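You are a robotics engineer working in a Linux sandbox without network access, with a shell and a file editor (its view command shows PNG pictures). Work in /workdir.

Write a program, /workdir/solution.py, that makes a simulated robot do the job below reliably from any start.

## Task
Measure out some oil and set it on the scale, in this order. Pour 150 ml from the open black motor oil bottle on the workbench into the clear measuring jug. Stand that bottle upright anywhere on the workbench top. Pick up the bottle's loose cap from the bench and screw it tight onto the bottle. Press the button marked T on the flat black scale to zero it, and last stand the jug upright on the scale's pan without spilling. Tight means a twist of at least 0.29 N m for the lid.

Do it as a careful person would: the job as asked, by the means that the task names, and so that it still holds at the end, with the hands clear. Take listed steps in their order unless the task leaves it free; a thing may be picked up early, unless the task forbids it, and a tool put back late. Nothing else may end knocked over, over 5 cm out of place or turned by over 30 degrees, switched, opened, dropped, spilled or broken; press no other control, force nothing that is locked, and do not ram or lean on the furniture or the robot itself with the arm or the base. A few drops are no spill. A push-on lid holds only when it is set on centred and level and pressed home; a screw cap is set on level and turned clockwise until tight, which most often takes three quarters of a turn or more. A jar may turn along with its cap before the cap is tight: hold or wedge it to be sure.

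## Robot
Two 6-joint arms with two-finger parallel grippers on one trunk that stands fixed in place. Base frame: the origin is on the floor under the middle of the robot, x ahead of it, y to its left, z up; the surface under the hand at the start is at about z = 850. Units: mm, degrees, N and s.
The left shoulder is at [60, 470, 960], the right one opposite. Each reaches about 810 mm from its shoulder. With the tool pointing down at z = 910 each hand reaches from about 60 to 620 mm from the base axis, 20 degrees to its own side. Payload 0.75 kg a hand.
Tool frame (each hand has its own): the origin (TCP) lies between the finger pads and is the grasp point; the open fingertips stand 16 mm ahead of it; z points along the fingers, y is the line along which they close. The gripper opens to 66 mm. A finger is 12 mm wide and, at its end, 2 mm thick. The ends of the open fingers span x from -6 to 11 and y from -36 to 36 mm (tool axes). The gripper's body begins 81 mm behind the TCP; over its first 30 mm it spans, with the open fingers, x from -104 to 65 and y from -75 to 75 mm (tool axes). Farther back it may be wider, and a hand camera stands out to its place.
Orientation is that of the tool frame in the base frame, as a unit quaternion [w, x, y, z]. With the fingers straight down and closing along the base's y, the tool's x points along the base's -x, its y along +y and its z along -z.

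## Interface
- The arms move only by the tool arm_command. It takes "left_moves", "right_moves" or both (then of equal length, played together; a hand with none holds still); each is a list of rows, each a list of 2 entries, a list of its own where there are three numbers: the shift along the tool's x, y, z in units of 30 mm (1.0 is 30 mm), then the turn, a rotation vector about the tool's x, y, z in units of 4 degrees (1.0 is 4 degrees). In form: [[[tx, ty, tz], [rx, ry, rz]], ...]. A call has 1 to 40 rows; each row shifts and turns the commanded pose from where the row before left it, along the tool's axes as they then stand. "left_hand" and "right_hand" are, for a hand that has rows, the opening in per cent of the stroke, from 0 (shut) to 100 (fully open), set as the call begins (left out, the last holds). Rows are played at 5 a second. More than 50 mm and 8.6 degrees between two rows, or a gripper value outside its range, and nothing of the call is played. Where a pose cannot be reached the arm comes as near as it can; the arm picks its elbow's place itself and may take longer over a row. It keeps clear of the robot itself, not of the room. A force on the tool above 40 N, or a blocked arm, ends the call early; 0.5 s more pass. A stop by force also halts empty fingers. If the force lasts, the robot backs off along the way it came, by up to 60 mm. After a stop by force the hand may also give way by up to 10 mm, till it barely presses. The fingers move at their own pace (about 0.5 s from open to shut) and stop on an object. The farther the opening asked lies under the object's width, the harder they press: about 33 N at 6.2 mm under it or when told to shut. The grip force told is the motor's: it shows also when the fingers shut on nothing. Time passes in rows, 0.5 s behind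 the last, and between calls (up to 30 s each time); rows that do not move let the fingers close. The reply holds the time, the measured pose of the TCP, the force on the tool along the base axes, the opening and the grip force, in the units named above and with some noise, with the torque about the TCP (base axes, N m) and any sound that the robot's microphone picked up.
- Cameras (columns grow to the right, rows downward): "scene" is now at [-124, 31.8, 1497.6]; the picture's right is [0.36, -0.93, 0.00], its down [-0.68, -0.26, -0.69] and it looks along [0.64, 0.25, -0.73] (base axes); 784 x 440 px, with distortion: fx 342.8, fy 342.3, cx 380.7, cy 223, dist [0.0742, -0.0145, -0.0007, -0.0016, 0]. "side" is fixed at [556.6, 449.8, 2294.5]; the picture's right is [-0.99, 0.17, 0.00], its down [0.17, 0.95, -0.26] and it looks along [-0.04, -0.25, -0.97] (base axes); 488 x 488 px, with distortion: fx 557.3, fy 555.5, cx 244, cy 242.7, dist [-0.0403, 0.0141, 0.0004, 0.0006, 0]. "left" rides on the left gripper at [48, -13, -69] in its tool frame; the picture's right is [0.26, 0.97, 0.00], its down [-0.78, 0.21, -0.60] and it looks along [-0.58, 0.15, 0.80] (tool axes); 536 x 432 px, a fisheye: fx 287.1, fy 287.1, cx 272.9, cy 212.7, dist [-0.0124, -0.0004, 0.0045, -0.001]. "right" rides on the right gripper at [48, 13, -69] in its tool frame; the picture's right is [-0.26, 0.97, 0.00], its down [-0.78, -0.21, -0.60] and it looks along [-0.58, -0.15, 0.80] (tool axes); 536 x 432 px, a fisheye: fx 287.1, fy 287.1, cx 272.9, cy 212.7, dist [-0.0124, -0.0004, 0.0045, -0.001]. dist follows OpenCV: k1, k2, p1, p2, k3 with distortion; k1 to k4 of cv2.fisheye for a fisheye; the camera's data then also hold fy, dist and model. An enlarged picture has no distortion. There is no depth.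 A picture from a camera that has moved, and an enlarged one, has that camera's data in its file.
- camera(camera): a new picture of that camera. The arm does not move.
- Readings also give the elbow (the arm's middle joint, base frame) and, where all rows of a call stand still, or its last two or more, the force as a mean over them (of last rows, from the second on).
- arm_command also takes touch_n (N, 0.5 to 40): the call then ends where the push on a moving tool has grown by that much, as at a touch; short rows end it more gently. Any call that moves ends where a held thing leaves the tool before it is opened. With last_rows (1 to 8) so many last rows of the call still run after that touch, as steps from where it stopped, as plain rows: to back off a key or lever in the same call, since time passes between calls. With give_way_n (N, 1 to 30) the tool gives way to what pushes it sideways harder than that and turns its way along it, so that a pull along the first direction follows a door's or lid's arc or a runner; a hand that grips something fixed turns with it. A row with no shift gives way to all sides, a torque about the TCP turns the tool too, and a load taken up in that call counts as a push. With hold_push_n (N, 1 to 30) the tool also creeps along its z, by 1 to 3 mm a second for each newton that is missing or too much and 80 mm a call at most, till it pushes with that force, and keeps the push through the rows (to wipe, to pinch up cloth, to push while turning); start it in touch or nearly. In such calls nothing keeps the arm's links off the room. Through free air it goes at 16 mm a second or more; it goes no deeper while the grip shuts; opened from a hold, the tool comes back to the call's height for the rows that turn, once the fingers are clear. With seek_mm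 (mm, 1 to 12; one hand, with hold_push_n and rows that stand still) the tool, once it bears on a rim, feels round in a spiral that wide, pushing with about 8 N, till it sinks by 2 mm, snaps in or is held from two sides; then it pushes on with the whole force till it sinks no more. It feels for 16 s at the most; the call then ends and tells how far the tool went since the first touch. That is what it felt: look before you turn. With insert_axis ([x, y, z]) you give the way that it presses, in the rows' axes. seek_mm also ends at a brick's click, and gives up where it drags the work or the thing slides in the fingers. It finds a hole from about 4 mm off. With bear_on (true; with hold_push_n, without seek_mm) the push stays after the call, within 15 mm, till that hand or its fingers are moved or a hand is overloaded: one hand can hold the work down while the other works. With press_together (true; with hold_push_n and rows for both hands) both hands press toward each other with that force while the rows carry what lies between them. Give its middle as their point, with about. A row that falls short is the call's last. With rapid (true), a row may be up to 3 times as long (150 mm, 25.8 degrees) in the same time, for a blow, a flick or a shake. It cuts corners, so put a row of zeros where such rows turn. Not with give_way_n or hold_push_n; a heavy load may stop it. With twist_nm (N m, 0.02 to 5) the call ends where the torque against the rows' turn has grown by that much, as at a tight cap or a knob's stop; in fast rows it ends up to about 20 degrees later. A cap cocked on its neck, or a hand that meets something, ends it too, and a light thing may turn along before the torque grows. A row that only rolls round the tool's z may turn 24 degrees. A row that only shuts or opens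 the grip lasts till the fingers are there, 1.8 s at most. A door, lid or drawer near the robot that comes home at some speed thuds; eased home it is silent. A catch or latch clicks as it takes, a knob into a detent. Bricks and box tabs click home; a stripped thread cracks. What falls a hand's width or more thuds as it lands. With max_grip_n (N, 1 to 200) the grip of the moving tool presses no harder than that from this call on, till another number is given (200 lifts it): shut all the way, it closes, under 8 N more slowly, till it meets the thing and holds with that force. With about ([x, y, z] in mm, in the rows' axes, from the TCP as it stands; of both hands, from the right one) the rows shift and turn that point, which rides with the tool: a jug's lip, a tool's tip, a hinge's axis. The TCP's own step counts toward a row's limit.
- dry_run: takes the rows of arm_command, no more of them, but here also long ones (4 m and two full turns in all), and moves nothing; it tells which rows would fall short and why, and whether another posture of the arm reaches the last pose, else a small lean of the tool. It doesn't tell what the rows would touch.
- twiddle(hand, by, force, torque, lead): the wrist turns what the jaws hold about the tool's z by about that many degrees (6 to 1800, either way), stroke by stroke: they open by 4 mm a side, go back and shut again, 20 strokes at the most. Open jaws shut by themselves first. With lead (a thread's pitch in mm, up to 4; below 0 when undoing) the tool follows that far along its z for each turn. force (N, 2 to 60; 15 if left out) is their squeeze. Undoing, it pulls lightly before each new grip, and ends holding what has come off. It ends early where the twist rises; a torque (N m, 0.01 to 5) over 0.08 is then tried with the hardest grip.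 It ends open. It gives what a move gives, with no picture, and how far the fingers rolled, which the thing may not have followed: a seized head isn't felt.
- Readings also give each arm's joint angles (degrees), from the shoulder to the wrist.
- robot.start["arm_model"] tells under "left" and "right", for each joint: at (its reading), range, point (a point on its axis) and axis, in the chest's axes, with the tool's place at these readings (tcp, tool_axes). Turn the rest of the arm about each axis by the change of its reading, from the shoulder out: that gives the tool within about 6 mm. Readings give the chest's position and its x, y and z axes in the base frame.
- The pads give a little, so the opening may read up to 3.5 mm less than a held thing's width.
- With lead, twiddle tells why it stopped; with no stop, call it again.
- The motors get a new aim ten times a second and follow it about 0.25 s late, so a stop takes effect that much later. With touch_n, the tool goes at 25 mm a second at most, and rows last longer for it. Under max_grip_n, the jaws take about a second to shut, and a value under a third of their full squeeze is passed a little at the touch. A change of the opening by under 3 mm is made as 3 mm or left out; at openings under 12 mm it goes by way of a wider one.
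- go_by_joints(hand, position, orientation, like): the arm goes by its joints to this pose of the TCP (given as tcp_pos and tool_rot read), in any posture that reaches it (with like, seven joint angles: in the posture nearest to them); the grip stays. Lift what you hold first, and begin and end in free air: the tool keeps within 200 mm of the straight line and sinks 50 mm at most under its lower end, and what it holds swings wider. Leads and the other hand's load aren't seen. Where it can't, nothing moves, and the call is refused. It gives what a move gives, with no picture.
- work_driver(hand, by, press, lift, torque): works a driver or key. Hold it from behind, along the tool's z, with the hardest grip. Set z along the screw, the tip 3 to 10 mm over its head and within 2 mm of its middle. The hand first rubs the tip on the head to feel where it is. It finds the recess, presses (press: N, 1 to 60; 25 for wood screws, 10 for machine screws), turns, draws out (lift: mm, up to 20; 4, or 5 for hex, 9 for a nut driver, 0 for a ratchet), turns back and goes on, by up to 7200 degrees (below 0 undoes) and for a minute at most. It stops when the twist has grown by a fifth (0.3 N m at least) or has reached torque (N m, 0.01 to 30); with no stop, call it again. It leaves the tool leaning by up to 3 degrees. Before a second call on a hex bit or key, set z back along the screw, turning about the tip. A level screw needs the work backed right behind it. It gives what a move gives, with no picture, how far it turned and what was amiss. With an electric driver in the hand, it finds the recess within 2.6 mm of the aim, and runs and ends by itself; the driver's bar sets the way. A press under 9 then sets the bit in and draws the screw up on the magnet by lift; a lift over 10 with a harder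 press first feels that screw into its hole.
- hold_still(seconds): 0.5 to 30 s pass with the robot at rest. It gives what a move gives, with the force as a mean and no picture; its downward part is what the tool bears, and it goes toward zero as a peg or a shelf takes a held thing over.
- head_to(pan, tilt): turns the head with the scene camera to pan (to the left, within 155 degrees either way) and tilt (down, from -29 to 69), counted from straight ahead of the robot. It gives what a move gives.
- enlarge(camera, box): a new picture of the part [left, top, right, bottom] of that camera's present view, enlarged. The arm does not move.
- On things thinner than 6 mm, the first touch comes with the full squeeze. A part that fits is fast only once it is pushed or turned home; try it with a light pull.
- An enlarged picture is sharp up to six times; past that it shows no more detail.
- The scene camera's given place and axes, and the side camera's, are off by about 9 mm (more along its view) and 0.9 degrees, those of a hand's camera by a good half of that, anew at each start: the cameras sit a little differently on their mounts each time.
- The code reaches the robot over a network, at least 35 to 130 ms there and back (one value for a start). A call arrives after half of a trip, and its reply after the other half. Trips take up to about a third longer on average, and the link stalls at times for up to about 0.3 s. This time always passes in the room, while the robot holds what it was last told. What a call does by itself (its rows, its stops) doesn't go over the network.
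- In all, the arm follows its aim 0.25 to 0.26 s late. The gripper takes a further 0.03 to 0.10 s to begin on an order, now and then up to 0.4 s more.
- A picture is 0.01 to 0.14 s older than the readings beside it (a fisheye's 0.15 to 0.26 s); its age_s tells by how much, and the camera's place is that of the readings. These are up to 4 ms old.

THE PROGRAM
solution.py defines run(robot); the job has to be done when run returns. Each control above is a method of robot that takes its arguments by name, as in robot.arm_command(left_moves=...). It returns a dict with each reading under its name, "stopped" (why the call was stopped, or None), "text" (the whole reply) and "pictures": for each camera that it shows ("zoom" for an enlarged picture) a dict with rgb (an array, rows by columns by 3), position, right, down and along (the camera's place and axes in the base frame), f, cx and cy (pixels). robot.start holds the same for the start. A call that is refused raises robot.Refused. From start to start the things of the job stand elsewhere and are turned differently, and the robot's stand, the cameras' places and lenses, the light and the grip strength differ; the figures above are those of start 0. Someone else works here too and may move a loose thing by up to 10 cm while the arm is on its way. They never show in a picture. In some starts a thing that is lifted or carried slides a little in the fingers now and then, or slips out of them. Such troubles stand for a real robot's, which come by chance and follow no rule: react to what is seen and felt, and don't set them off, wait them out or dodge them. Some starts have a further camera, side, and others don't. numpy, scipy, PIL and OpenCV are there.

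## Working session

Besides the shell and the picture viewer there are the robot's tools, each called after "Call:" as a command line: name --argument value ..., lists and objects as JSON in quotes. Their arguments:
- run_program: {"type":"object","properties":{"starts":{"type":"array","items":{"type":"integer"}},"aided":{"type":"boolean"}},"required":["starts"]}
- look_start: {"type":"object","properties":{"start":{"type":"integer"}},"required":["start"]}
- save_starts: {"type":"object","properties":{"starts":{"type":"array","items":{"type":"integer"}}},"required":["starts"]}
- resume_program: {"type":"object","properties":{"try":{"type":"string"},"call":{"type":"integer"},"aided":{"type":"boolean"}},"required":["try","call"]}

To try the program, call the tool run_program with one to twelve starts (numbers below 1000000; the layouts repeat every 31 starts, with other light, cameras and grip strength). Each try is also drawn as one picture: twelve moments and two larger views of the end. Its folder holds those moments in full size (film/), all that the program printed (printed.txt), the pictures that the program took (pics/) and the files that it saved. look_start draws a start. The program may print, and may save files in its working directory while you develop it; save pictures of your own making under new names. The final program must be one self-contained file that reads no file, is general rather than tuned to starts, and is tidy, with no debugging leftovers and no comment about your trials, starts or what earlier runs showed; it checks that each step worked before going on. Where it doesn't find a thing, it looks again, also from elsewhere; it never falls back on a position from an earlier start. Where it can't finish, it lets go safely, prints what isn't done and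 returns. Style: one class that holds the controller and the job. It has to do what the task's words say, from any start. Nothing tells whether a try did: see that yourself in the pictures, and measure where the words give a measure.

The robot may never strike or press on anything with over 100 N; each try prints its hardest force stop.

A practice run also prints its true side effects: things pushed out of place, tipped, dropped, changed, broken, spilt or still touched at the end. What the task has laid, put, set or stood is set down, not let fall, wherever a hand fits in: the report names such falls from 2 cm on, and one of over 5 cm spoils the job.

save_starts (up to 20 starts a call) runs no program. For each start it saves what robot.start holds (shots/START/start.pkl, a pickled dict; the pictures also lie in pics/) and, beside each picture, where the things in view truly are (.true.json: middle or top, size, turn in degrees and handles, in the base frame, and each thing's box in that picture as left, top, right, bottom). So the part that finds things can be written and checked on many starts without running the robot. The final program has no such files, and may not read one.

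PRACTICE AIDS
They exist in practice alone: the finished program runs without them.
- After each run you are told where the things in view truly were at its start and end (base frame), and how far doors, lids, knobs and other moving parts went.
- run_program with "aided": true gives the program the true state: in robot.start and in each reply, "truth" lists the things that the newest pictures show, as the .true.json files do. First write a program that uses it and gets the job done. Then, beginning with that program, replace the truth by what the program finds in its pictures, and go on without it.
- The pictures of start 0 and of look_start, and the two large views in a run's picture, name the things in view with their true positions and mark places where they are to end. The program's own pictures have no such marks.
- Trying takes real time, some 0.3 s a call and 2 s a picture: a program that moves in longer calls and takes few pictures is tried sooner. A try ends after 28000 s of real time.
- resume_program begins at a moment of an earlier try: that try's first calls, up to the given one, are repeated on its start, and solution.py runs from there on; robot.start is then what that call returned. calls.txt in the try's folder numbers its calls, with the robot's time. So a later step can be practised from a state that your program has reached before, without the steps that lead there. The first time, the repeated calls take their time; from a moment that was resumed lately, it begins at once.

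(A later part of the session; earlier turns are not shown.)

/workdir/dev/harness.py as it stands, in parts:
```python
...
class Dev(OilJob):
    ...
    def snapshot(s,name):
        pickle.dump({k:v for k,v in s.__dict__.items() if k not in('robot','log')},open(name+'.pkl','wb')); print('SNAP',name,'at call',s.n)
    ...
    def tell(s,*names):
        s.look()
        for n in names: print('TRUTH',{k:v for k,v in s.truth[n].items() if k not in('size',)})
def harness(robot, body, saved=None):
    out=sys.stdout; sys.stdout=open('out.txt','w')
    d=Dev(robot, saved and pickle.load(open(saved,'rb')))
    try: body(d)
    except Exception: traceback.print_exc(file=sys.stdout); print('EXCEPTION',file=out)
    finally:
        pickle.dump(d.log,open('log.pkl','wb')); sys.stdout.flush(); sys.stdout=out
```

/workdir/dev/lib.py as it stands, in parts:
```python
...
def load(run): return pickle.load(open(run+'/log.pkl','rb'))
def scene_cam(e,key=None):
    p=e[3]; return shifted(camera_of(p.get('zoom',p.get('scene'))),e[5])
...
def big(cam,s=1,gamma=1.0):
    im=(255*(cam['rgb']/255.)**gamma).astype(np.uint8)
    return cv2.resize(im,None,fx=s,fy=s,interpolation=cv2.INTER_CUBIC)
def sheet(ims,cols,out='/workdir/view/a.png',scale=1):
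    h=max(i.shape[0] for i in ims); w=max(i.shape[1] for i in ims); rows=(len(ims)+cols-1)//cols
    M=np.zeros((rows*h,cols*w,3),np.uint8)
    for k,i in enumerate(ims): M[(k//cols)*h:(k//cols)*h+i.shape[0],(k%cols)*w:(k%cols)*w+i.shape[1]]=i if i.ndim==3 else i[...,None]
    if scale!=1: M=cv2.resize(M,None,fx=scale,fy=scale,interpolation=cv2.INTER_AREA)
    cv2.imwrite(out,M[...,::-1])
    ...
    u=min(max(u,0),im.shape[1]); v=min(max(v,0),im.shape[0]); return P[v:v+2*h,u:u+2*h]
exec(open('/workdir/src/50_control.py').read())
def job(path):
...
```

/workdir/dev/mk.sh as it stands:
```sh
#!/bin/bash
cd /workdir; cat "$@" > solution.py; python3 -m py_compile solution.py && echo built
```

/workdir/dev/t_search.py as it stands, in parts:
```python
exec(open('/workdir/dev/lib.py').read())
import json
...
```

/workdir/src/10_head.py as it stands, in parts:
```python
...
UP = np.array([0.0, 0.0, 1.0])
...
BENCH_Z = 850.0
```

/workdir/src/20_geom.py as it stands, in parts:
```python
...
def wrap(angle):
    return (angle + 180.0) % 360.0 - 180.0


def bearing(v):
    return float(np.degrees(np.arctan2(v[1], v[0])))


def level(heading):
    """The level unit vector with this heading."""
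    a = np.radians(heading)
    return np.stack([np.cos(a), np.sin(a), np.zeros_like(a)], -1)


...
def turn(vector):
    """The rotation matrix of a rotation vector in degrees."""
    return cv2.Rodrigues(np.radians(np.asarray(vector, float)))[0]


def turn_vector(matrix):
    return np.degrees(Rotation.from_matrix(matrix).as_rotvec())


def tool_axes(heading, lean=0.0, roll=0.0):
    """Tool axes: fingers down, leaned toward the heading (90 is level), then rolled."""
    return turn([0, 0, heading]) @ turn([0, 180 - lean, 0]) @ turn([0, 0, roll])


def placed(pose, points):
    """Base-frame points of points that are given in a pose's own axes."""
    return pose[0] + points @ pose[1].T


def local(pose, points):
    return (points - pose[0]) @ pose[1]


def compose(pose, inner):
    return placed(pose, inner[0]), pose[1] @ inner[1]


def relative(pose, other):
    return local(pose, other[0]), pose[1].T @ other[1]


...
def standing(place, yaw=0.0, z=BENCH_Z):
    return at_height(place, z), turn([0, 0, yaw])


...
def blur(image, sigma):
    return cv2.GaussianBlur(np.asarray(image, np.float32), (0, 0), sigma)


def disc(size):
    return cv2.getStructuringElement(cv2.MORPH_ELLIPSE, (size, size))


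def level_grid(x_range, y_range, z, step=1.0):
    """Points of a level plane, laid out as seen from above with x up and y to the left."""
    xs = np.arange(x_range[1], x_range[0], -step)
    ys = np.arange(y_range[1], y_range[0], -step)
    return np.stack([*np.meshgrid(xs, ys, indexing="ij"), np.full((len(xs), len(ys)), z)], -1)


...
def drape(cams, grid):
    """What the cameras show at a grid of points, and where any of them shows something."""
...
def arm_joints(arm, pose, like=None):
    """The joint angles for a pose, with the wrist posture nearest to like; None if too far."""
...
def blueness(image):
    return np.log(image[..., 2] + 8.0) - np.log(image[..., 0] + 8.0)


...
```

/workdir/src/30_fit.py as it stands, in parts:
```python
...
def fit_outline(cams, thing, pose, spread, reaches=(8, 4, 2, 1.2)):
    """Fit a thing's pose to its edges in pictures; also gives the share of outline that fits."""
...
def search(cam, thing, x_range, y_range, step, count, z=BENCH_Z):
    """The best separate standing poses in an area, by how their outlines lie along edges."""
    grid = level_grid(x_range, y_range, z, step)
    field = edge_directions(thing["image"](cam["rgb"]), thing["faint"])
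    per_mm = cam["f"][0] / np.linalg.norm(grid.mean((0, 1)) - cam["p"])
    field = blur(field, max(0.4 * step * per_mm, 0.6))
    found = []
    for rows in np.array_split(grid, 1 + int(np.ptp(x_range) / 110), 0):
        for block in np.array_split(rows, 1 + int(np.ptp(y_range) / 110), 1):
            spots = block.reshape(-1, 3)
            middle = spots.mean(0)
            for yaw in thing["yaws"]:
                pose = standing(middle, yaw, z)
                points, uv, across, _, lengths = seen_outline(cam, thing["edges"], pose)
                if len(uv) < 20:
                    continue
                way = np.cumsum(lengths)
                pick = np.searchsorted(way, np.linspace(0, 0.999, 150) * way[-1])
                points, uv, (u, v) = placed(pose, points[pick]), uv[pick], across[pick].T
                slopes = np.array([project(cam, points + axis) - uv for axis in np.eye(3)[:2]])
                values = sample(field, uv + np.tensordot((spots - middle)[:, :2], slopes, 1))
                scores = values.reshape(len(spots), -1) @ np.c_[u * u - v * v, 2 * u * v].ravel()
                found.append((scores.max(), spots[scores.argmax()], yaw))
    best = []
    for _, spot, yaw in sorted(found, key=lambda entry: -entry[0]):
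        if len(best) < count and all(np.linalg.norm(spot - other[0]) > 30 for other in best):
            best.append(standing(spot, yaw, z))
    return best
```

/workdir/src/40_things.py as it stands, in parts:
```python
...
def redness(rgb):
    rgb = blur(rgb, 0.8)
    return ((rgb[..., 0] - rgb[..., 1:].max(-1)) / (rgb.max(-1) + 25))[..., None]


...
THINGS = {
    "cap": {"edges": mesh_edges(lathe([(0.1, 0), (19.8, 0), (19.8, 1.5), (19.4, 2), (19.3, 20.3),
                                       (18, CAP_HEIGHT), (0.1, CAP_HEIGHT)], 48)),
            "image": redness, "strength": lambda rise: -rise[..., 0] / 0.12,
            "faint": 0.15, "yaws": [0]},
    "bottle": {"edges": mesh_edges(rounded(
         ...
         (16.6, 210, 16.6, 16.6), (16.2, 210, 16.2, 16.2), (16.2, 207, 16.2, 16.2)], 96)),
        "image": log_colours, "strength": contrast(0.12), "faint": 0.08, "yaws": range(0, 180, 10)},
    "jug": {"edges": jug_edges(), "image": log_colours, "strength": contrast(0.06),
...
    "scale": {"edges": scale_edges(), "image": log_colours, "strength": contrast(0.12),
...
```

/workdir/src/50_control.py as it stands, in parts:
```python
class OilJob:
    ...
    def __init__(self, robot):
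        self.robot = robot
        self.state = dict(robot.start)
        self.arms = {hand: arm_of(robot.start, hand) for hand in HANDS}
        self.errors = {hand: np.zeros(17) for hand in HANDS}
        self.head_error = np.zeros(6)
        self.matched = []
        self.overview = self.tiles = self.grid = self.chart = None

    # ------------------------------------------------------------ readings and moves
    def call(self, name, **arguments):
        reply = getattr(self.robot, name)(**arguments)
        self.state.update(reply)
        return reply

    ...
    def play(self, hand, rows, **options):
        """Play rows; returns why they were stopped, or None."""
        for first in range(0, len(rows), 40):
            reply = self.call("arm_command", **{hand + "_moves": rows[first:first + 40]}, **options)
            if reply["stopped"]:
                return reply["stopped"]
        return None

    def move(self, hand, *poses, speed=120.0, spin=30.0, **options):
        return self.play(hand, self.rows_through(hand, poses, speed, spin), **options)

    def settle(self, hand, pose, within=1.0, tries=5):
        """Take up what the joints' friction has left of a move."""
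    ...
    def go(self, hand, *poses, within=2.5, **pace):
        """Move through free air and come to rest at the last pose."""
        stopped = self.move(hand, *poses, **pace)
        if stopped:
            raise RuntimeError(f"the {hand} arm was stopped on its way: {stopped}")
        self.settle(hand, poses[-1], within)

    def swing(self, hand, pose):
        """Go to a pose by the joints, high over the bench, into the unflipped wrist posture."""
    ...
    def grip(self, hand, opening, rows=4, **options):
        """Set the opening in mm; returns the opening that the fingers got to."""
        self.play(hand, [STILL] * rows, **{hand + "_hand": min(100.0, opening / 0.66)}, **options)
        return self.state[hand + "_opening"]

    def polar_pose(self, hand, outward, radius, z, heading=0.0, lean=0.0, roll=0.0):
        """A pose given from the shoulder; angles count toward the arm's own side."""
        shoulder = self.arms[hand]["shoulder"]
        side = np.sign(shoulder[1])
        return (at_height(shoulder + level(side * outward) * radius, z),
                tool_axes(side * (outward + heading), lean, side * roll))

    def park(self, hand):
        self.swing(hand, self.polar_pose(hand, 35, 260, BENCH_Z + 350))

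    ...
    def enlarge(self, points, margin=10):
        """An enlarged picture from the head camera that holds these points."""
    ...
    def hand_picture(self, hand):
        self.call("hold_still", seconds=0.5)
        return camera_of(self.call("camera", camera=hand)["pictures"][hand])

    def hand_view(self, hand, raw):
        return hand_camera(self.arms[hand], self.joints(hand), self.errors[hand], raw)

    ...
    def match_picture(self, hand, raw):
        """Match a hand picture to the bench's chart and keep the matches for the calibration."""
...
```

View /workdir/view/a.png

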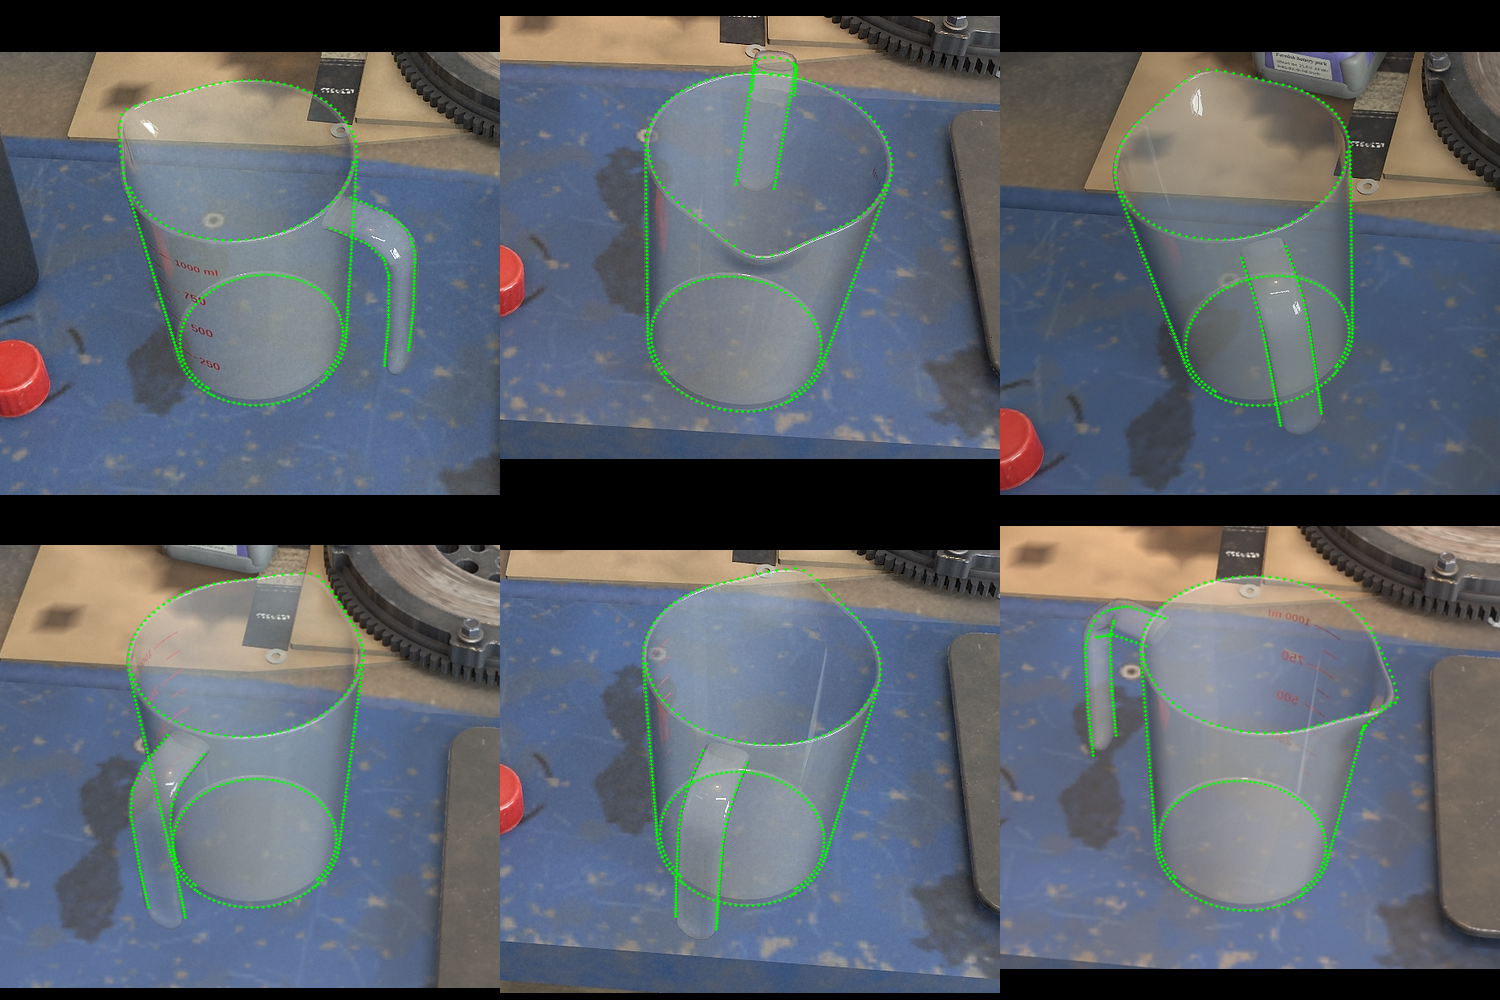

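```bash
cd /workdir && python3 - <<'E'
s=open('src/30_fit.py').read()
s=s.replace('for yaw in thing["yaws"]:','for yaw in np.arange(0, thing["period"], 2 * step):')
open('src/30_fit.py','w').write(s)
s=open('src/40_things.py').read()
s=s.replace('''"faint": 0.15, "yaws": [0]},''','''"faint": 0.15, "period": 1, "enough": 0.45,
            "solids": [(-20, 20, 20, 0, 22, 20)]},''')
s=s.replace('''"faint": 0.08, "yaws": range(0, 180, 10)},''','''"faint": 0.08, "period": 180,
        "enough": 0.58, "solids": [(-58.5, 58.5, 29, 0, 165, 15), (-45, 45, 25, 0, 182, 18),
                                   (-30, 30, 22, 0, 194, 18), (-17, 17, 17, 0, 212, 17)]},''')
s=s.replace('''"faint": 0.04, "yaws": range(0, 360, 15)},''','''"faint": 0.04, "period": 360, "enough": 0.46,
            "solids": [(-60, 60, 60, 0, 145, 60), (-74, 0, 20, 110, 145, 15),
                       (0, 101, 12, 25, 140, 3)]},''')
s=s.replace('''"faint": 0.08, "yaws": range(0, 360, 10)}}''','''"faint": 0.08, "period": 360, "enough": 0.62,
              "solids": [(-110, 110, 85, 0, 21, 15)]}}''')
s+='''

# ---------------------------------------------------------------- room to move

def box_points(low, high, step=14.0):
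    """Points on the faces of a box."""
    axes = [np.linspace(a, b, int(np.ceil(abs(b - a) / step)) + 1) for a, b in zip(low, high)]
    points = np.stack(np.meshgrid(*axes), -1).reshape(-1, 3)
    return points[((points == low) | (points == high)).any(1)]


def finger_points(opening):
    """Points on both fingers, in the tool's axes."""
    parts = [((-29, 6, -74), (31, 30, -45)), ((-19, 4, -45), (22, 24, -28)),
             ((-11, 2, -28), (15, 16, -8)), ((-6, 0, -8), (11, 6, 16))]
    finger = np.concatenate([box_points(*part) for part in parts]) + [0, opening / 2, 0]
    return np.concatenate([finger, finger * [1, -1, 1]])


HAND_BODY = np.concatenate([box_points(*part) for part in (
    ((-22, -76, -101), (22, 76, -74)), ((-116, -24, -139), (-38, 24, -97)),
    ((20, -30, -96), (65, 30, -69)), ((-42, -42, -235), (42, 42, -101)))])


def solid_distance(pose, solid, points):
    """Distances to an upright block: its ends in x, half width, foot, top and corner radius."""
    start, end, width, foot, top, corner = solid
    d = (np.abs(local(pose, points) - [(start + end) / 2, 0, (foot + top) / 2])
         - [(end - start) / 2 - corner, width - corner, (top - foot) / 2])
    side = np.linalg.norm(np.maximum(d[:, :2], 0), axis=1) + np.minimum(d[:, :2].max(1), 0) - corner
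    return (np.hypot(np.maximum(side, 0), np.maximum(d[:, 2], 0))
            + np.minimum(np.maximum(side, d[:, 2]), 0))


def thing_points(name):
    """Points all over a thing, in its own axes."""
    points = THINGS[name]["edges"][:, 0]
    return points[np.unique((points / 12).round(), axis=0, return_index=True)[1]]
'''
open('src/40_things.py','w').write(s)
s=open('src/50_control.py').read()
s=s.replace('''        self.overview = self.tiles = self.grid = self.chart = None
''','''        self.overview = self.tiles = self.grid = self.chart = self.chart_error = None
        self.strip, self.fixtures, self.things = None, [], {}
''')
open('src/50_control.py','w').write(s)
E
cat > src/55_world.py <<'E'

    # ------------------------------------------------------------ the things on the bench

    def survey_bench(self):
        """Find the front and back of the blue strip, the clutter behind it and the vice."""
        cam = self.look()
        grid = level_grid((100, 850), (-450, 900), BENCH_Z, 3.0)
        image, seen = drape([cam], grid)
        blue = blueness(blur(image, 1.0))
        share = ((blue > 0.4 * np.percentile(blue[seen], 90)) & seen).mean(1)
        rows = cv2.connectedComponents((share > 0.5 * share.max()).astype(np.uint8)[None])[1][0]
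        xs = grid[rows == np.bincount(rows[rows > 0]).argmax(), 0, 0]
        back = float(xs.max())
        self.strip = (max(float(xs.min()) + 20, back - 300), back)
        self.fixtures = [(standing([back, 0]), (15, 900, 2000, 0, 75, 0)),
                         (standing([back, 0]), (150, 900, 2000, 0, 450, 0))]
        red = (redness(image)[..., 0] > 0.2) & seen & (grid[..., 0] < back)
        red = cv2.morphologyEx(red.astype(np.uint8), cv2.MORPH_OPEN, disc(3))
        count, labels, stats, _ = cv2.connectedComponentsWithStats(red)
        for label in range(1, count):
            if stats[label, cv2.CC_STAT_AREA] > 1000:
                spots = grid[labels == label]
                edge = spots[:, 1].min()
                far = spots[spots[:, 1] < edge + 25, 0].max()
                self.fixtures += [(standing([far, edge + 200]), (-170, 5, 200, 0, 22, 0)),
                                  (standing([far, edge + 200]), (-330, 5, 175, 0, 95, 0))]

    def zoom_on(self, name, pose, margin=6):
        return self.enlarge(placed(pose, thing_points(name)), margin)

    def locate(self, name, cam, guess, span=15.0):
        """The pose of a standing thing near a guess, and the share of its outline that fits."""
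        x, y, z = guess[0]
        thing = THINGS[name]
        for pose in search(cam, thing, (x - span, x + span), (y - span, y + span), 1.5, 1, z):
            return fit_outline([cam], thing, pose, [10, 10, 0, 0, 0, 10 * (thing["period"] > 1)],
                               (5, 3, 2, 1.2))
        return guess, 0.0

    def find_with_head(self, name):
        x_range = (self.strip[0] - 10, self.strip[1] + 40)
        guesses = search(self.look(), THINGS[name], x_range, (-520, 700), 5.0, 4)
        return [self.locate(name, self.zoom_on(name, guess, 12), guess) for guess in guesses]

    def find_with_hand(self, name, hand, outward):
        self.swing(hand, self.polar_pose(hand, outward, 400, BENCH_Z + 290))
        cam = self.hand_view(hand, self.hand_picture(hand))
        self.park(hand)
        x_range, y = (self.strip[0] - 10, self.strip[1] + 40), cam["p"][1]
        guesses = search(cam, THINGS[name], x_range, (y - 250, y + 250), 4.0, 4)
        return [self.locate(name, cam, guess) for guess in guesses]

    def find(self, name):
        """Find a thing on the bench, from the head and failing that from the hands."""
        looks = [lambda: self.find_with_head(name)] * 2
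        looks += [lambda h=hand, o=outward: self.find_with_hand(name, h, o)
                  for hand in HANDS for outward in (-50, -20, 10)]
        for look in looks:
            pose, share = max(look(), key=lambda fit: fit[1], default=(None, 0.0))
            if share >= THINGS[name]["enough"]:
                self.things[name] = pose
                return pose
        raise RuntimeError(f"the {name} was not found")

    def room(self, points, ignore=()):
        """The least distance from these points to the bench, its fixtures and the things."""
        blocks = self.fixtures + [(pose, solid) for name, pose in self.things.items()
                                  if name not in ignore for solid in THINGS[name]["solids"]]
        gaps = [solid_distance(pose, solid, points).min() for pose, solid in blocks]
        return min(gaps + ([] if "bench" in ignore else [points[:, 2].min() - BENCH_Z]))
E
cat > dev/e8.py <<'E'
def body(d):
    d.strip,d.fixtures,d.things=None,[],{}
    d.survey_bench(); print(d.strip,d.fixtures)
    for k in('bottle','jug','cap'): print(k,d.find(k)[0],bearing(d.things[k][1][:,0]))
    h='left'; B=d.things['bottle']; Jg=d.things['jug']; sh=d.arms[h]['shoulder']
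    hd=bearing(B[1][:,0]); hd=hd if abs(wrap(hd-bearing(B[0]-sh)))<90 else wrap(hd+180)
    A=tool_axes(hd,80); G=(B[0]+UP*95,A); print('hd',hd,arm_joints(d.arms[h],G),d.room(placed(G,HAND_BODY)))
    back=-level(hd)*4
    d.swing(h,(G[0]+UP*230+back,A)); d.go(h,(G[0]+UP*150+back,A))
    for z in (110,70):
        d.go(h,(G[0]+UP*z+back,A),within=1.5); d.tag='pre'; raw=d.hand_picture(h); print(d.match_picture(h,raw))
        p,s=fit_outline([d.hand_view(h,raw)],THINGS['bottle'],B,[10,10,0,0,0,10],(5,3,2,1.2)); print('HAND',local(B,p[0]),turn_vector(B[1].T@p[1]),s)
    d.move(h,(G[0]+UP*35+back,A),speed=50); d.move(h,G,speed=50); d.settle(h,G)
    d.hand_picture(h); d.call('hold_still',seconds=1); print(d.state['left_mean force'])
    d.grip(h,0,6); d.tell('motor oil bottle'); inhand=relative(d.pose(h),standing(B[0],hd))
    d.go(h,(G[0]+UP*20,A)); d.tell('motor oil bottle'); d.call('hold_still',seconds=1); print(d.state['left_mean force'])
    d.go(h,(G[0]+UP*80,A)); d.tell('motor oil bottle')
    def check():
        P=compose(d.pose(h),inhand); d.tag='held'; cam=d.zoom_on('bottle',P); p,s=fit_outline([cam],THINGS['bottle'],P,[5,5,5,3,3,3],(8,5,3,2,1.2)); print('HELD',local(P,p[0]),turn_vector(P[1].T@p[1]),s)
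    check()
    d.inhand=inhand; d.snapshot('lifted')
    inv=relative(inhand,(np.zeros(3),np.eye(3))); ph=-40
    def pourpose(t):
        R=turn([0,0,ph])@turn([t,0,0]); lip=Jg[0]+level(ph+90)*(25+max(0,55-t)*1.6)+UP*(182+max(0,55-t)*1.2)
        return compose((lip-R@[0,-16.6,210],R),inv)
    d.go(h,pourpose(0),speed=80,spin=20); check()
    for t in (20,40,55,60): d.go(h,pourpose(t),speed=60,spin=12); check(); d.tell('motor oil bottle')
    d.snapshot('tilted')
    for t in np.arange(61,80,1.):
        d.move(h,pourpose(t),speed=60,spin=12); P=compose(d.pose(h),inhand); d.tag='pour %.1f'%np.degrees(np.arccos(P[1][2,2])); d.enlarge([Jg[0]-UP*20,Jg[0]+UP*230]); d.call('hold_still',seconds=1.5)
    d.move(h,pourpose(50),spin=25); d.tag='after'; d.zoom_on('jug',Jg); d.call('hold_still',seconds=3); d.zoom_on('jug',Jg)
def run(robot): harness(robot, body, '/workdir/runs/013_start3/cal.pkl')
E
dev/mk.sh src/*.py dev/harness.py dev/e8.py
```

```text
built
```

Call:
resume_program --try "013_start3" --call 66 --aided true

```text
start 3: the program ran to its end; ended at 259 s after 147 calls; force stops 0; side effects: oil tipped; oil is still touched; picture: runs/014_start3/film.png
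truly, at the start (base frame, mm): motor oil bottle middle [447.0, 528.0, 961.0], turned -9.0 degrees; measuring jug middle [385.0, 191.0, 922.0], turned -153.0 degrees; parts scale tare button middle [264.0, -95.0, 869.0], slid to -0.0 (shut 0.0, open 2.0); parts scale pan top [368.0, -40.0, 868.0], turned -90.0 degrees; lid middle [300.0, 320.0, 861.0], turned -90.0 degrees; spare purple pack release button middle [553.0, -652.0, 892.0], slid to -0.0 (shut 0.0, open 3.0); battery terminal clamp middle [582.0, -408.0, 859.0], turned -98.0 degrees; terminal clamp bolt middle [581.0, -388.0, 861.0], turned to -0.0 degrees (shut 0.0, open 720.0); red box flap middle [577.0, -390.0, 851.0], turned -90.0 degrees; round cream release button middle [624.0, -386.0, 900.0], slid to -0.0 (shut 0.0, open 4.0); plastic tag middle [531.0, -269.0, 851.0], turned -90.0 degrees; small washer middle [524.0, 160.0, 853.0], turned -90.0 degrees
truly, at the end (base frame, mm): motor oil bottle middle [488.0, 310.0, 1066.0], turned -46.0 degrees; measuring jug middle [385.0, 191.0, 922.0], turned -153.0 degrees; workbench top top [730.0, -170.0, 850.0], turned -90.0 degrees; parts scale tare button middle [264.0, -95.0, 869.0], slid to -0.0 (shut 0.0, open 2.0); parts scale pan top [368.0, -40.0, 868.0], turned -90.0 degrees; purple battery pack release button middle [623.0, 216.0, 895.0], slid to -0.0 (shut 0.0, open 3.0); small washer middle [524.0, 160.0, 853.0], turned -90.0 degrees; black card end middle [565.0, 168.0, 853.0], turned to 0.0 degrees (shut 0.0, open 150.0); lid middle [300.0, 320.0, 861.0], turned -90.0 degrees; purple battery pack middle [669.0, 206.0, 878.0], turned -102.0 degrees; cover bolt middle [609.0, 125.0, 884.0], turned -90.0 degrees; flattened wiper sleeve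 middle [630.0, 166.0, 853.0], turned -90.0 degrees; grey voltage converter middle [746.0, 271.0, 881.0], turned -82.0 degrees; black card end middle [697.0, 165.0, 853.0], turned to 0.0 degrees (shut 0.0, open 150.0); cover bolt middle [520.0, 36.0, 884.0], turned -90.0 degrees; spare cover bolt middle [530.0, 590.0, 863.0], turned -90.0 degrees
truly, parts that move: parts scale tare button slides from 0 (shut) to 2 (open) mm: -0 at the start, -0 to -0 on the way, -0 at the end; spare purple pack release button slides from 0 (shut) to 3 (open) mm: -0 at the start, -0 to -0 on the way, -0 at the end; terminal clamp bolt turns from 0 (shut) to 720 (open) degrees: -0 at the start, -0 to -0 on the way, -0 at the end; round cream release button slides from 0 (shut) to 4 (open) mm: -0 at the start, -0 to -0 on the way, -0 at the end; vice jaw slides from 0 (shut) to 80 (open) mm: 0 at the start, 0 to 0 on the way, 0 at the end; vice screw bar turns from 0 (shut) to 200 (open) degrees: 0 at the start, 0 to 0 on the way, 0 at the end; purple battery pack release button slides from 0 (shut) to 3 (open) mm: -0 at the start, -0 to -0 on the way, -0 at the end; black card end turns from 0 (shut) to 150 (open) degrees: 0 at the start, 0 to 0 on the way, 0 at the end
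```

```bash
cd /workdir && sed -e "s/'name': 'motor oil bottle', //; s/arm_command //; s/ M=[^]]*]//" runs/014_start3/out.txt | grep -v "hold_still" | cut -c1-175 | head -90
```

```text
(216.0, 493.0) [((array([493.,   0., 850.]), array([[1., 0., 0.],
       [0., 1., 0.],
       [0., 0., 1.]])), (15, 900, 2000, 0, 75, 0)), ((array([493.,   0., 850.]), array([[1., 0., 0.],
       [0., 1., 0.],
       [0., 0., 1.]])), (150, 900, 2000, 0, 450, 0)), ((array([346., 827., 850.]), array([[1., 0., 0.],
       [0., 1., 0.],
       [0., 0., 1.]])), (-170, 5, 200, 0, 22, 0)), ((array([346., 827., 850.]), array([[1., 0., 0.],
       [0., 1., 0.],
       [0., 0., 1.]])), (-330, 5, 175, 0, 95, 0))]
bottle [447.7 527.5 850. ] 171.51569122039814
jug [399.  197.4 850. ] -153.59620660483358
cap [301.5 319.5 850. ] 0.0
hd -8.48430877960186 [-24.2   5.4 150.2 -37.9 -60.   14.9] 10.55551381423092
#17 t=120.9 go_by_joints l n=0  p=[ 448.   530.4 1165.9] q=[-24.8 -26.9 126.2  82.7  33.5 -88.6] F=[10.9, 7.2, 4.1] o=66.0 g=0.1
#18 t=122.2 l n=3  p=[ 440.   526.4 1104. ] q=[ -24.1  -25.2  138.8  109.    34.1 -119.7] F=[0.2, -0.2, 6.8] o=66.0 g=0.1
#19 t=123.0 l n=1  p=[ 444.   527.2 1094.4] q=[ -24.1  -23.3  139.1  110.7   35.  -121.3] F=[1.1, -0.8, 7.2] o=66.0 g=0.1
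#20 t=124.1 l n=2  p=[ 444.   527.6 1056.5] q=[ -24.6  -18.7  143.1  119.    39.  -133. ] F=[1.5, -2.5, 7.3] o=66.0 g=0.0
#21 t=125.0 l n=1  p=[ 444.2  529.9 1053.6] q=[ -24.7  -18.2  143.6  121.3   39.3 -134.9] F=[1.2, 0.4, 7.2] o=66.0 g=0.1
#22 t=125.8 l n=1  p=[ 444.1  527.4 1053.5] q=[ -24.3  -18.2  143.8  121.8   39.5 -135.2] F=[1.2, -0.4, 5.9] o=66.0 g=0.0
#23 t=126.7 l n=1  p=[ 442.9  526.7 1051.6] q=[ -24.6  -18.2  143.8  120.2   39.7 -133.9] F=[0.2, -0.5, -3.0] o=66.0 g=0.1
#24 t=127.5 l n=1  p=[ 443.3  528.5 1050.7] q=[ -24.6  -18.2  143.8  120.5   39.1 -134.2] F=[-3.5, 0.5, -3.3] o=66.0 g=0.0
#25 t=128.4 l n=1  p=[ 443.6  529.  1051.8] q=[ -24.6  -18.2  143.7  120.8   39.1 -134.5] F=[-3.2, -0.1, -7.1] o=66.0 g=0.1
False
HAND [ 0.6 -1.1  0. ] [0.  0.  1.4] 0.802865174733906
#28 t=131.0 l n=2  p=[ 446.3  529.1 1029. ] q=[ -24.4  -13.3  146.3  129.5   44.7 -146.5] F=[1.4, 0.7, 7.4] o=66.0 g=0.1
#29 t=132.1 l n=2  p=[ 443.6  526.5 1014.4] q=[ -24.5  -11.5  147.6  130.2   46.2 -147.3] F=[1.7, -0.2, 7.0] o=66.0 g=0.0
#30 t=132.9 l n=1  p=[ 443.6  527.6 1013.7] q=[ -24.5  -11.4  147.6  130.6   46.1 -147.5] F=[0.9, 0.7, 4.5] o=66.0 g=0.0
False
HAND [ 0.4 -1.1  0. ] [ 0.  0. -2.] 0.7930539331989611
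#33 t=135.9 l n=4  p=[444.8 529.1 981.2] q=[ -24.5   -4.3  149.5  136.3   52.1 -156.7] F=[2.1, -0.1, 9.4] o=66.0 g=0.0
#34 t=137.3 l n=4  p=[448.1 528.6 944.3] q=[ -24.1    5.   150.3  141.3   59.6 -164.5] F=[3.7, 1.2, 8.4] o=66.0 g=0.1
#35 t=138.2 l n=1  p=[447.3 528.2 942.9] q=[ -24.     5.4  150.5  141.6   60.1 -164.7] F=[4.8, 2.5, 7.5] o=66.0 g=0.0
#36 t=139.1 l n=1  p=[447.1 526.8 942.2] q=[ -24.     5.4  150.5  141.2   60.2 -164.5] F=[1.8, 1.5, -1.4] o=66.0 g=0.0
#37 t=139.9 l n=1  p=[447.  526.7 942.1] q=[ -24.     5.4  150.5  141.2   60.1 -164.5] F=[5.0, 4.2, -5.8] o=66.0 g=0.0
#38 t=140.8 l n=1  p=[446.8 526.4 941.2] q=[ -24.     5.4  150.6  141.1   59.9 -164.7] F=[5.8, 2.1, -9.5] o=66.0 g=0.0
#39 t=141.6 l n=1  p=[446.9 527.8 944. ] q=[ -24.     4.9  150.6  141.3   59.6 -164.7] F=[3.4, 4.5, -12.7] o=66.0 g=0.0
[3.82, 3.46, -12.8]
#43 t=146.7 l n=6 {'left_hand': 0.0} p=[446.8 527.7 944.3] q=[ -24.     4.7  150.5  141.2   59.3 -164.5] F=[2.6, -0.2, -0.7] o=56.6 g=28.7
TRUTH {'centre': [447.0, 528.0, 962.0], 'yaw': -9.0, 'tilt': 0, 'foot_top_z': [850.0, 1073.0]}
#45 t=147.8 l n=1  p=[445.  526.8 955.8] q=[ -24.     0.9  150.5  139.5   55.7 -161. ] F=[-2.5, 1.5, -18.8] o=56.6 g=28.9
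#46 t=148.6 l n=1  p=[446.9 526.  966. ] q=[ -23.6   -0.7  150.   139.4   54.8 -160.2] F=[-1.5, 1.4, -19.0] o=56.6 g=28.9
TRUTH {'centre': [448.0, 527.0, 984.0], 'yaw': -9.0, 'tilt': 0, 'foot_top_z': [872.0, 1095.0]}
[-1.21, 1.15, -17.93]
#49 t=151.7 l n=3  p=[ 446.   526.2 1023.9] q=[ -24.   -13.   146.3  128.7   44.  -144.6] F=[0.7, 1.0, -15.7] o=56.6 g=28.8
TRUTH {'centre': [446.0, 527.0, 1042.0], 'yaw': -9.0, 'tilt': 0, 'foot_top_z': [930.0, 1154.0]}
HELD [0.2 0.8 0.8] [ 0.5 -0.4 -0.1] 0.7696731923540928
SNAP lifted at call 51
#52 t=155.8 l n=15  p=[481.8 301.2 989.8] q=[   9.6    3.4  136.1  136.4   46.5 -155.1] F=[-13.6, 3.0, -1.7] o=56.6 g=28.4
#53 t=156.7 l n=1  p=[482.7 297.5 982.6] q=[  10.2    4.9  136.   137.6   47.1 -154.5] F=[-9.0, 0.4, 2.5] o=56.6 g=29.4
HELD [-0.3 -1.1  1.7] [ 0.4 -0.3 -1. ] 0.7000450857710433
#55 t=159.4 l n=9  p=[488.4 300.4 975.4] q=[  10.5    7.   136.2  142.2   48.9 -175. ] F=[-4.7, -1.3, 2.2] o=56.6 g=29.5
#56 t=160.3 l n=1  p=[488.3 300.4 975.2] q=[  10.5    7.   136.2  142.2   48.9 -175. ] F=[-3.9, -0.9, 2.2] o=56.6 g=28.8
#56   TEXT ['left hand out of reach, approached as far as the arm can: row 1 (row 1: joint 6 at its end (1 is at the shoulder); short by 5.0 mm and 3.0 degrees)'] None
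#57 t=161.1 l n=1  p=[488.2 301.5 973.4] q=[  10.3    7.   136.2  141.6   48.6 -175. ] F=[-4.4, 0.1, -3.0] o=56.6 g=28.9
#57   TEXT ['left hand out of reach, approached as far as the arm can: row 1 (row 1: joint 6 at its end (1 is at the shoulder); short by 5.0 mm and 3.0 degrees)'] None
#58 t=162.0 l n=1  p=[488.3 301.7 973.3] q=[  10.2    7.1  136.2  141.6   48.6 -175. ] F=[-4.7, 0.2, -2.3] o=56.6 g=29.4
#58   TEXT ['left hand out of reach, approached as far as the arm can: row 1 (row 1: joint 6 at its end (1 is at the shoulder); short by 3.0 mm and 3.0 degrees)'] None
#59 t=162.8 l n=1  p=[488.6 302.7 973.1] q=[  10.     7.1  136.2  141.4   48.6 -175. ] F=[-3.4, -2.3, 0.0] o=56.6 g=28.9
#59   TEXT ['left hand out of reach, approached as far as the arm can: row 1 (row 1: joint 6 at its end (1 is at the shoulder); short by 4.0 mm and 3.0 degrees)'] None
#60 t=163.7 l n=1  p=[488.8 303.1 972. ] q=[  10.     7.1  136.2  141.3   48.3 -175.2] F=[-0.2, 0.1, -5.8] o=56.6 g=28.7
#60   TEXT ['left hand out of reach, approached as far as the arm can: row 1 (row 1: joint 6 at its end (1 is at the shoulder); short by 4.0 mm and 3.0 degrees)'] None
HELD [-0.5 -0.7  2.4] [ 0.3 -0.3 -0.3] 0.7180219442125069
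TRUTH {'centre': [485.0, 299.0, 989.0], 'yaw': -41.0, 'tilt': 17, 'foot_top_z': [873.0, 1105.0]}
#63 t=166.7 l n=10  p=[490.7 309.8 971.2] q=[   7.9    6.3  134.7  133.9   45.6 -174.9] F=[0.7, 1.3, -14.9] o=56.6 g=29.0
#64 t=167.6 l n=4  p=[490.9 309.9 971.7] q=[   7.9    6.1  134.6  133.5   45.2 -174.8] F=[-0.1, 0.0, -16.5] o=56.6 g=29.7
#64   TEXT ['left hand out of reach, approached as far as the arm can: row 1 (row 1: joint 6 at its end (1 is at the shoulder); short by 3.0 mm and 4.0 degrees)'] None
#65 t=168.4 l n=4  p=[491.2 310.3 971.9] q=[   7.8    6.1  134.5  133.4   45.1 -174.9] F=[0.8, -1.4, -15.9] o=56.6 g=29.1
#65   TEXT ['left hand out of reach, approached as far as the arm can: row 1 (row 1: joint 6 at its end (1 is at the shoulder); short by 3.0 mm and 4.0 degrees)'] None
#66 t=169.3 l n=4  p=[491.3 310.8 973.1] q=[   7.8    5.9  134.5  133.2   44.8 -174.9] F=[-0.9, 0.3, -16.5] o=56.6 g=29.4
#66   TEXT ['left hand out of reach, approached as far as the arm can: row 1 (row 1: joint 6 at its end (1 is at the shoulder); short by 3.0 mm and 4.0 degrees)'] None
#67 t=170.2 l n=3  p=[491.5 310.7 973.9] q=[   7.8    5.7  134.4  132.9   44.7 -174.9] F=[0.8, -0.4, -15.7] o=56.6 g=29.0
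#67   TEXT ['left hand out of reach, approached as far as the arm can: row 1 (row 1: joint 6 at its end (1 is at the shoulder); short by 3.0 mm and 6.0 degrees)'] None
#68 t=171.1 l n=3  p=[492.1 311.5 974.3] q=[   7.6    5.7  134.3  132.9   44.7 -175.1] F=[0.2, -2.6, -13.9] o=56.6 g=28.8
#68   TEXT ['left hand out of reach, approached as far as the arm can: row 1 (row 1: joint 6 at its end (1 is at the shoulder); short by 4.0 mm and 6.0 degrees)'] None
HELD [-0.6 -0.1  2.1] [ 0.3 -0.2 -0. ] 0.7206008643931908
TRUTH {'centre': [488.0, 305.0, 991.0], 'yaw': -44.0, 'tilt': 24, 'foot_top_z': [873.0, 1109.0]}
#71 t=175.0 l n=14  p=[493.5 314.3 991.4] q=[   6.7    2.9  132.6  126.5   41.8 -175. ] F=[1.9, 0.6, -15.3] o=56.6 g=29.2
#72 t=175.9 l n=5  p=[493.7 314.4 992.5] q=[   6.7    2.7  132.5  126.4   41.6 -175. ] F=[0.3, 0.0, -14.8] o=56.6 g=28.6
#72   TEXT ['left hand out of reach, approached as far as the arm can: row 1 (row 1: joint 6 at its end (1 is at the shoulder); short by 5.0 mm and 5.0 degrees)'] None
#73 t=176.7 l n=5  p=[494.  314.6 993.4] q=[   6.7    2.6  132.4  126.2   41.4 -175. ] F=[0.8, -0.5, -16.3] o=56.6 g=29.2
#73   TEXT ['left hand out of reach, approached as far as the arm can: row 1 (row 1: joint 6 at its end (1 is at the shoulder); short by 6.0 mm and 5.0 degrees)'] None
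#74 t=177.6 l n=5  p=[493.  314.3 994.3] q=[   6.6    2.3  132.2  124.8   41.1 -174.7] F=[0.8, -0.1, -17.4] o=56.6 g=28.7
#74   TEXT ['left hand out of reach, approached as far as the arm can: row 1 (row 1: joint 6 at its end (1 is at the shoulder); short by 6.0 mm and 5.0 degrees)'] None
#75 t=178.5 l n=5  p=[493.2 314.3 994.8] q=[   6.6    2.2  132.2  124.8   41.1 -174.7] F=[1.4, 0.2, -16.7] o=56.6 g=28.6
#75   TEXT ['left hand out of reach, approached as far as the arm can: row 1 (row 1: joint 6 at its end (1 is at the shoulder); short by 6.0 mm and 5.0 degrees)'] None
#76 t=179.3 l n=5  p=[493.3 315.  995.8] q=[   6.5    2.1  132.1  124.4   41.1 -174.7] F=[1.0, -0.2, -15.4] o=56.6 g=29.1
#76   TEXT ['left hand out of reach, approached as far as the arm can: row 1 (row 1: joint 6 at its end (1 is at the shoulder); short by 6.0 mm and 5.0 degrees)'] None
HELD [-0.2  0.7  1.3] [ 0.4 -0.1  0.9] 0.69306917720347
TRUTH {'centre': [488.0, 307.0, 1011.0], 'yaw': -46.0, 'tilt': 32, 'foot_top_z': [895.0, 1127.0]}
#79 t=183.0 l n=13  p=[ 494.7  317.5 1007.9] q=[   6.3    0.   130.8  120.3   38.2 -174.5] F=[2.9, 2.0, -15.1] o=56.6 g=29.4
```

```bash
cd /workdir && cat > dev/v1.py <<'E'
exec(open('/workdir/dev/lib.py').read())
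ims=[]
for e in load('runs/014_start3'):
    if e[1].startswith(('pour','after')):
        im=big(scene_cam(e),1,0.8)[:,200:584].copy(); cv2.putText(im,e[1]+' t=%.1f'%e[2]['time_s'],(5,20),0,0.6,(255,255,0),2); ims.append(im)
sheet(ims[1::2]+ims[-1:],4)
E
python3 dev/v1.py
```

```text
(no output)
```

View /workdir/view/a.png

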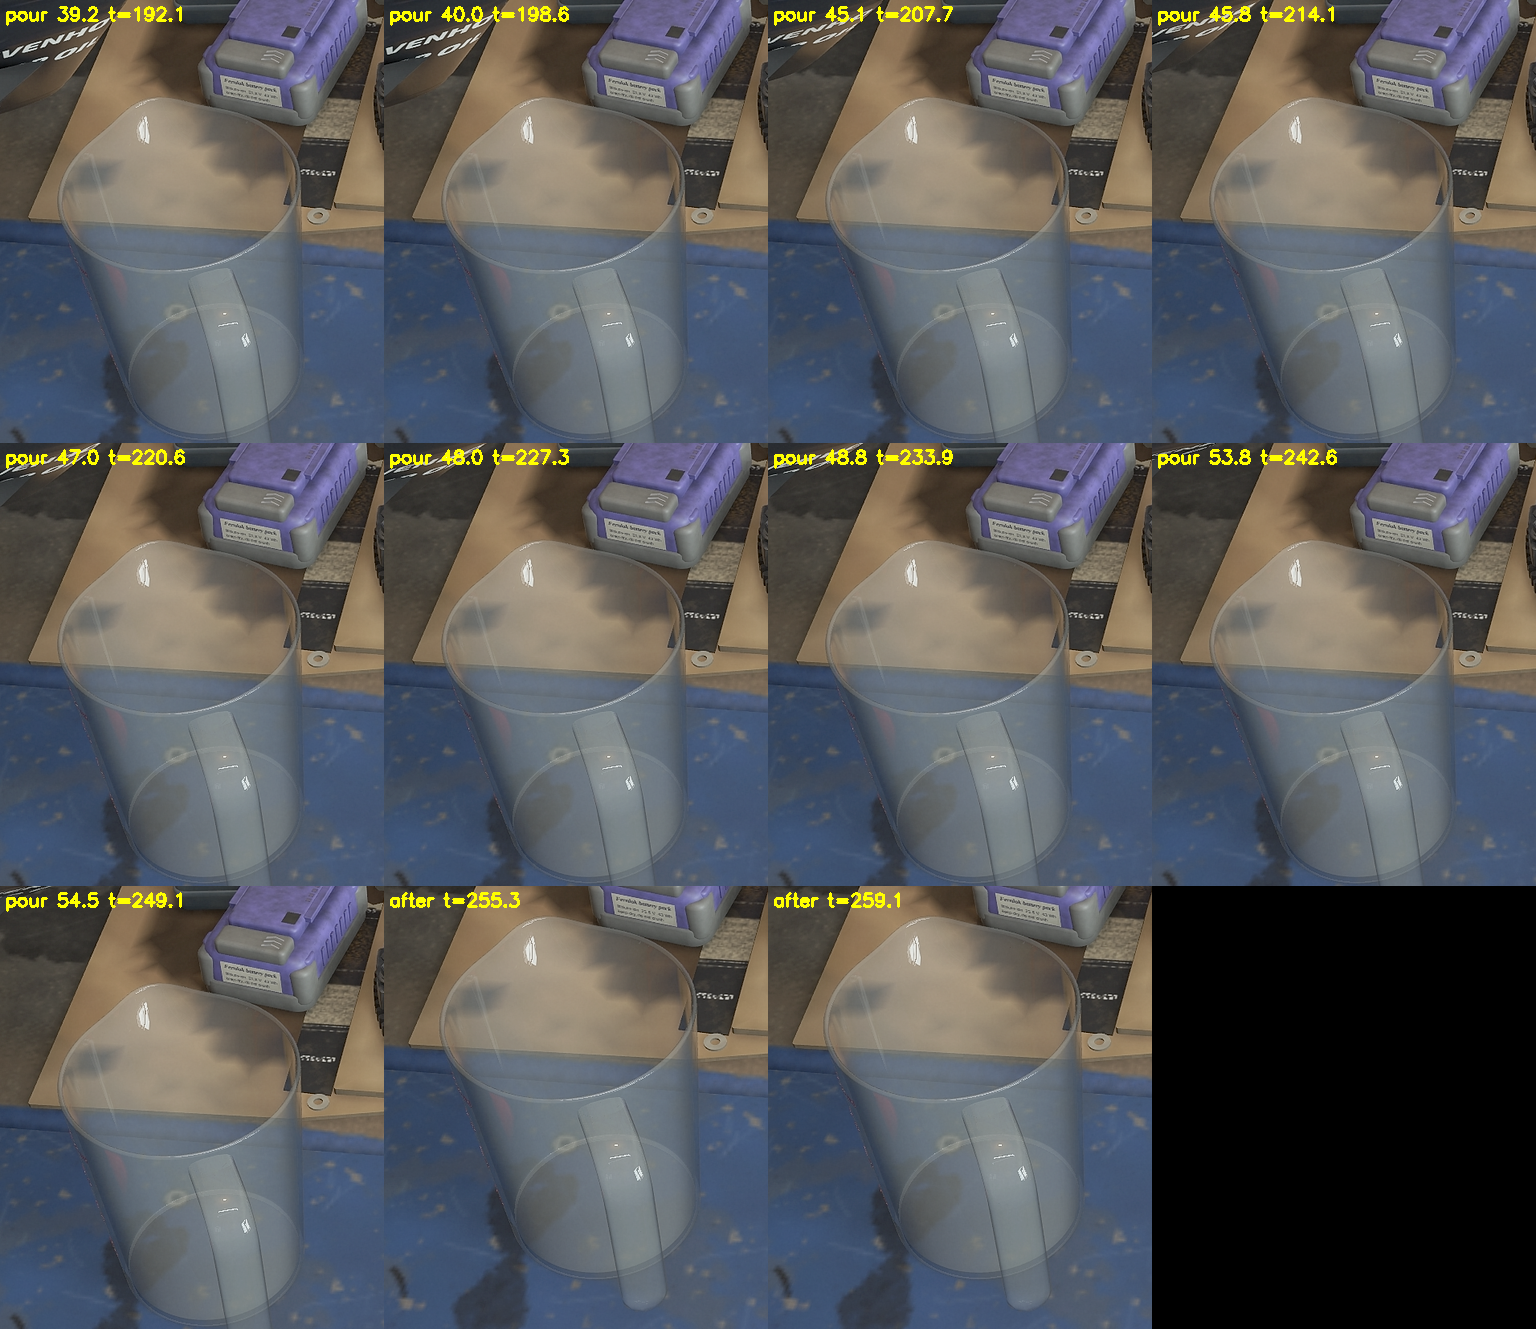

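```bash
cd /workdir && python3 - <<'E'
import pickle
S=pickle.load(open('runs/013_start3/cal.pkl','rb')); print(S['arms']['left']['range'].tolist(),S['arms']['left']['sense'],S['arms']['right']['sense'])
s=open('dev/e8.py').read()
s=s.replace("A=tool_axes(hd,80)","A=tool_axes(hd,90)").replace("d.swing(h,(G[0]+UP*230+back,A))","d.swing(h,(G[0]+UP*230+back,tool_axes(hd,110)))")
s=s.replace("for z in (110,70):","for z in (70,):").replace("d.enlarge([Jg[0]-UP*20,Jg[0]+UP*230])","d.enlarge([Jg[0]-UP*50,Jg[0]+UP*270])").replace("np.arange(61,80,1.)","np.arange(61,82,1.)")
open('dev/e8.py','w').write(s)
E
dev/mk.sh src/*.py dev/harness.py dev/e8.py
cat > dev/o.sh <<'E'
#!/bin/bash
# compact view of out.txt
sed -e "s/'name': '[a-z ]*', //; s/arm_command //; s/go_by_joints/gbj/" /workdir/runs/$1/out.txt | cut -c1-${2:-200}
E
chmod +x dev/o.sh
```

```text
[[-175.0, 175.0], [-104.0, 70.0], [2.0, 178.0], [-175.0, 175.0], [-105.0, 126.0], [-175.0, 175.0]] [-1.  1.  1. -1.  1. -1.] [1. 1. 1. 1. 1. 1.]
built
```

Call:
resume_program --try "013_start3" --call 66 --aided true

```text
start 3: the program ran to its end; ended at 119 s after 17 calls; force stops 0; side effects: none; picture: runs/015_start3/film.png
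truly, at the start (base frame, mm): motor oil bottle middle [447.0, 528.0, 961.0], turned -9.0 degrees; measuring jug middle [385.0, 191.0, 922.0], turned -153.0 degrees; parts scale tare button middle [264.0, -95.0, 869.0], slid to -0.0 (shut 0.0, open 2.0); parts scale pan top [368.0, -40.0, 868.0], turned -90.0 degrees; lid middle [300.0, 320.0, 861.0], turned -90.0 degrees; spare purple pack release button middle [553.0, -652.0, 892.0], slid to -0.0 (shut 0.0, open 3.0); battery terminal clamp middle [582.0, -408.0, 859.0], turned -98.0 degrees; terminal clamp bolt middle [581.0, -388.0, 861.0], turned to -0.0 degrees (shut 0.0, open 720.0); red box flap middle [577.0, -390.0, 851.0], turned -90.0 degrees; round cream release button middle [624.0, -386.0, 900.0], slid to -0.0 (shut 0.0, open 4.0); plastic tag middle [531.0, -269.0, 851.0], turned -90.0 degrees; small washer middle [524.0, 160.0, 853.0], turned -90.0 degrees
truly, at the end (base frame, mm): motor oil bottle middle [447.0, 528.0, 961.0], turned -9.0 degrees; measuring jug middle [385.0, 191.0, 922.0], turned -153.0 degrees; workbench top top [730.0, -170.0, 850.0], turned -90.0 degrees; parts scale tare button middle [264.0, -95.0, 869.0], slid to -0.0 (shut 0.0, open 2.0); parts scale pan top [368.0, -40.0, 868.0], turned -90.0 degrees; vice jaw middle [220.0, 710.0, 920.0], slid to 0.0 (shut 0.0, open 80.0); vice screw bar middle [145.0, 710.0, 896.0], turned to 0.0 degrees (shut 0.0, open 200.0); spare purple pack release button middle [553.0, -652.0, 892.0], slid to -0.0 (shut 0.0, open 3.0); spare cover bolt middle [530.0, 590.0, 863.0], turned -90.0 degrees; lid middle [300.0, 320.0, 861.0], turned -90.0 degrees
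truly, parts that move: parts scale tare button slides from 0 (shut) to 2 (open) mm: -0 at the start, -0 to -0 on the way, -0 at the end; spare purple pack release button slides from 0 (shut) to 3 (open) mm: -0 at the start, -0 to -0 on the way, -0 at the end; terminal clamp bolt turns from 0 (shut) to 720 (open) degrees: -0 at the start, -0 to -0 on the way, -0 at the end; round cream release button slides from 0 (shut) to 4 (open) mm: -0 at the start, -0 to -0 on the way, -0 at the end; vice jaw slides from 0 (shut) to 80 (open) mm: 0 at the start, 0 to 0 on the way, 0 at the end; vice screw bar turns from 0 (shut) to 200 (open) degrees: 0 at the start, 0 to 0 on the way, 0 at the end
EXCEPTION
```

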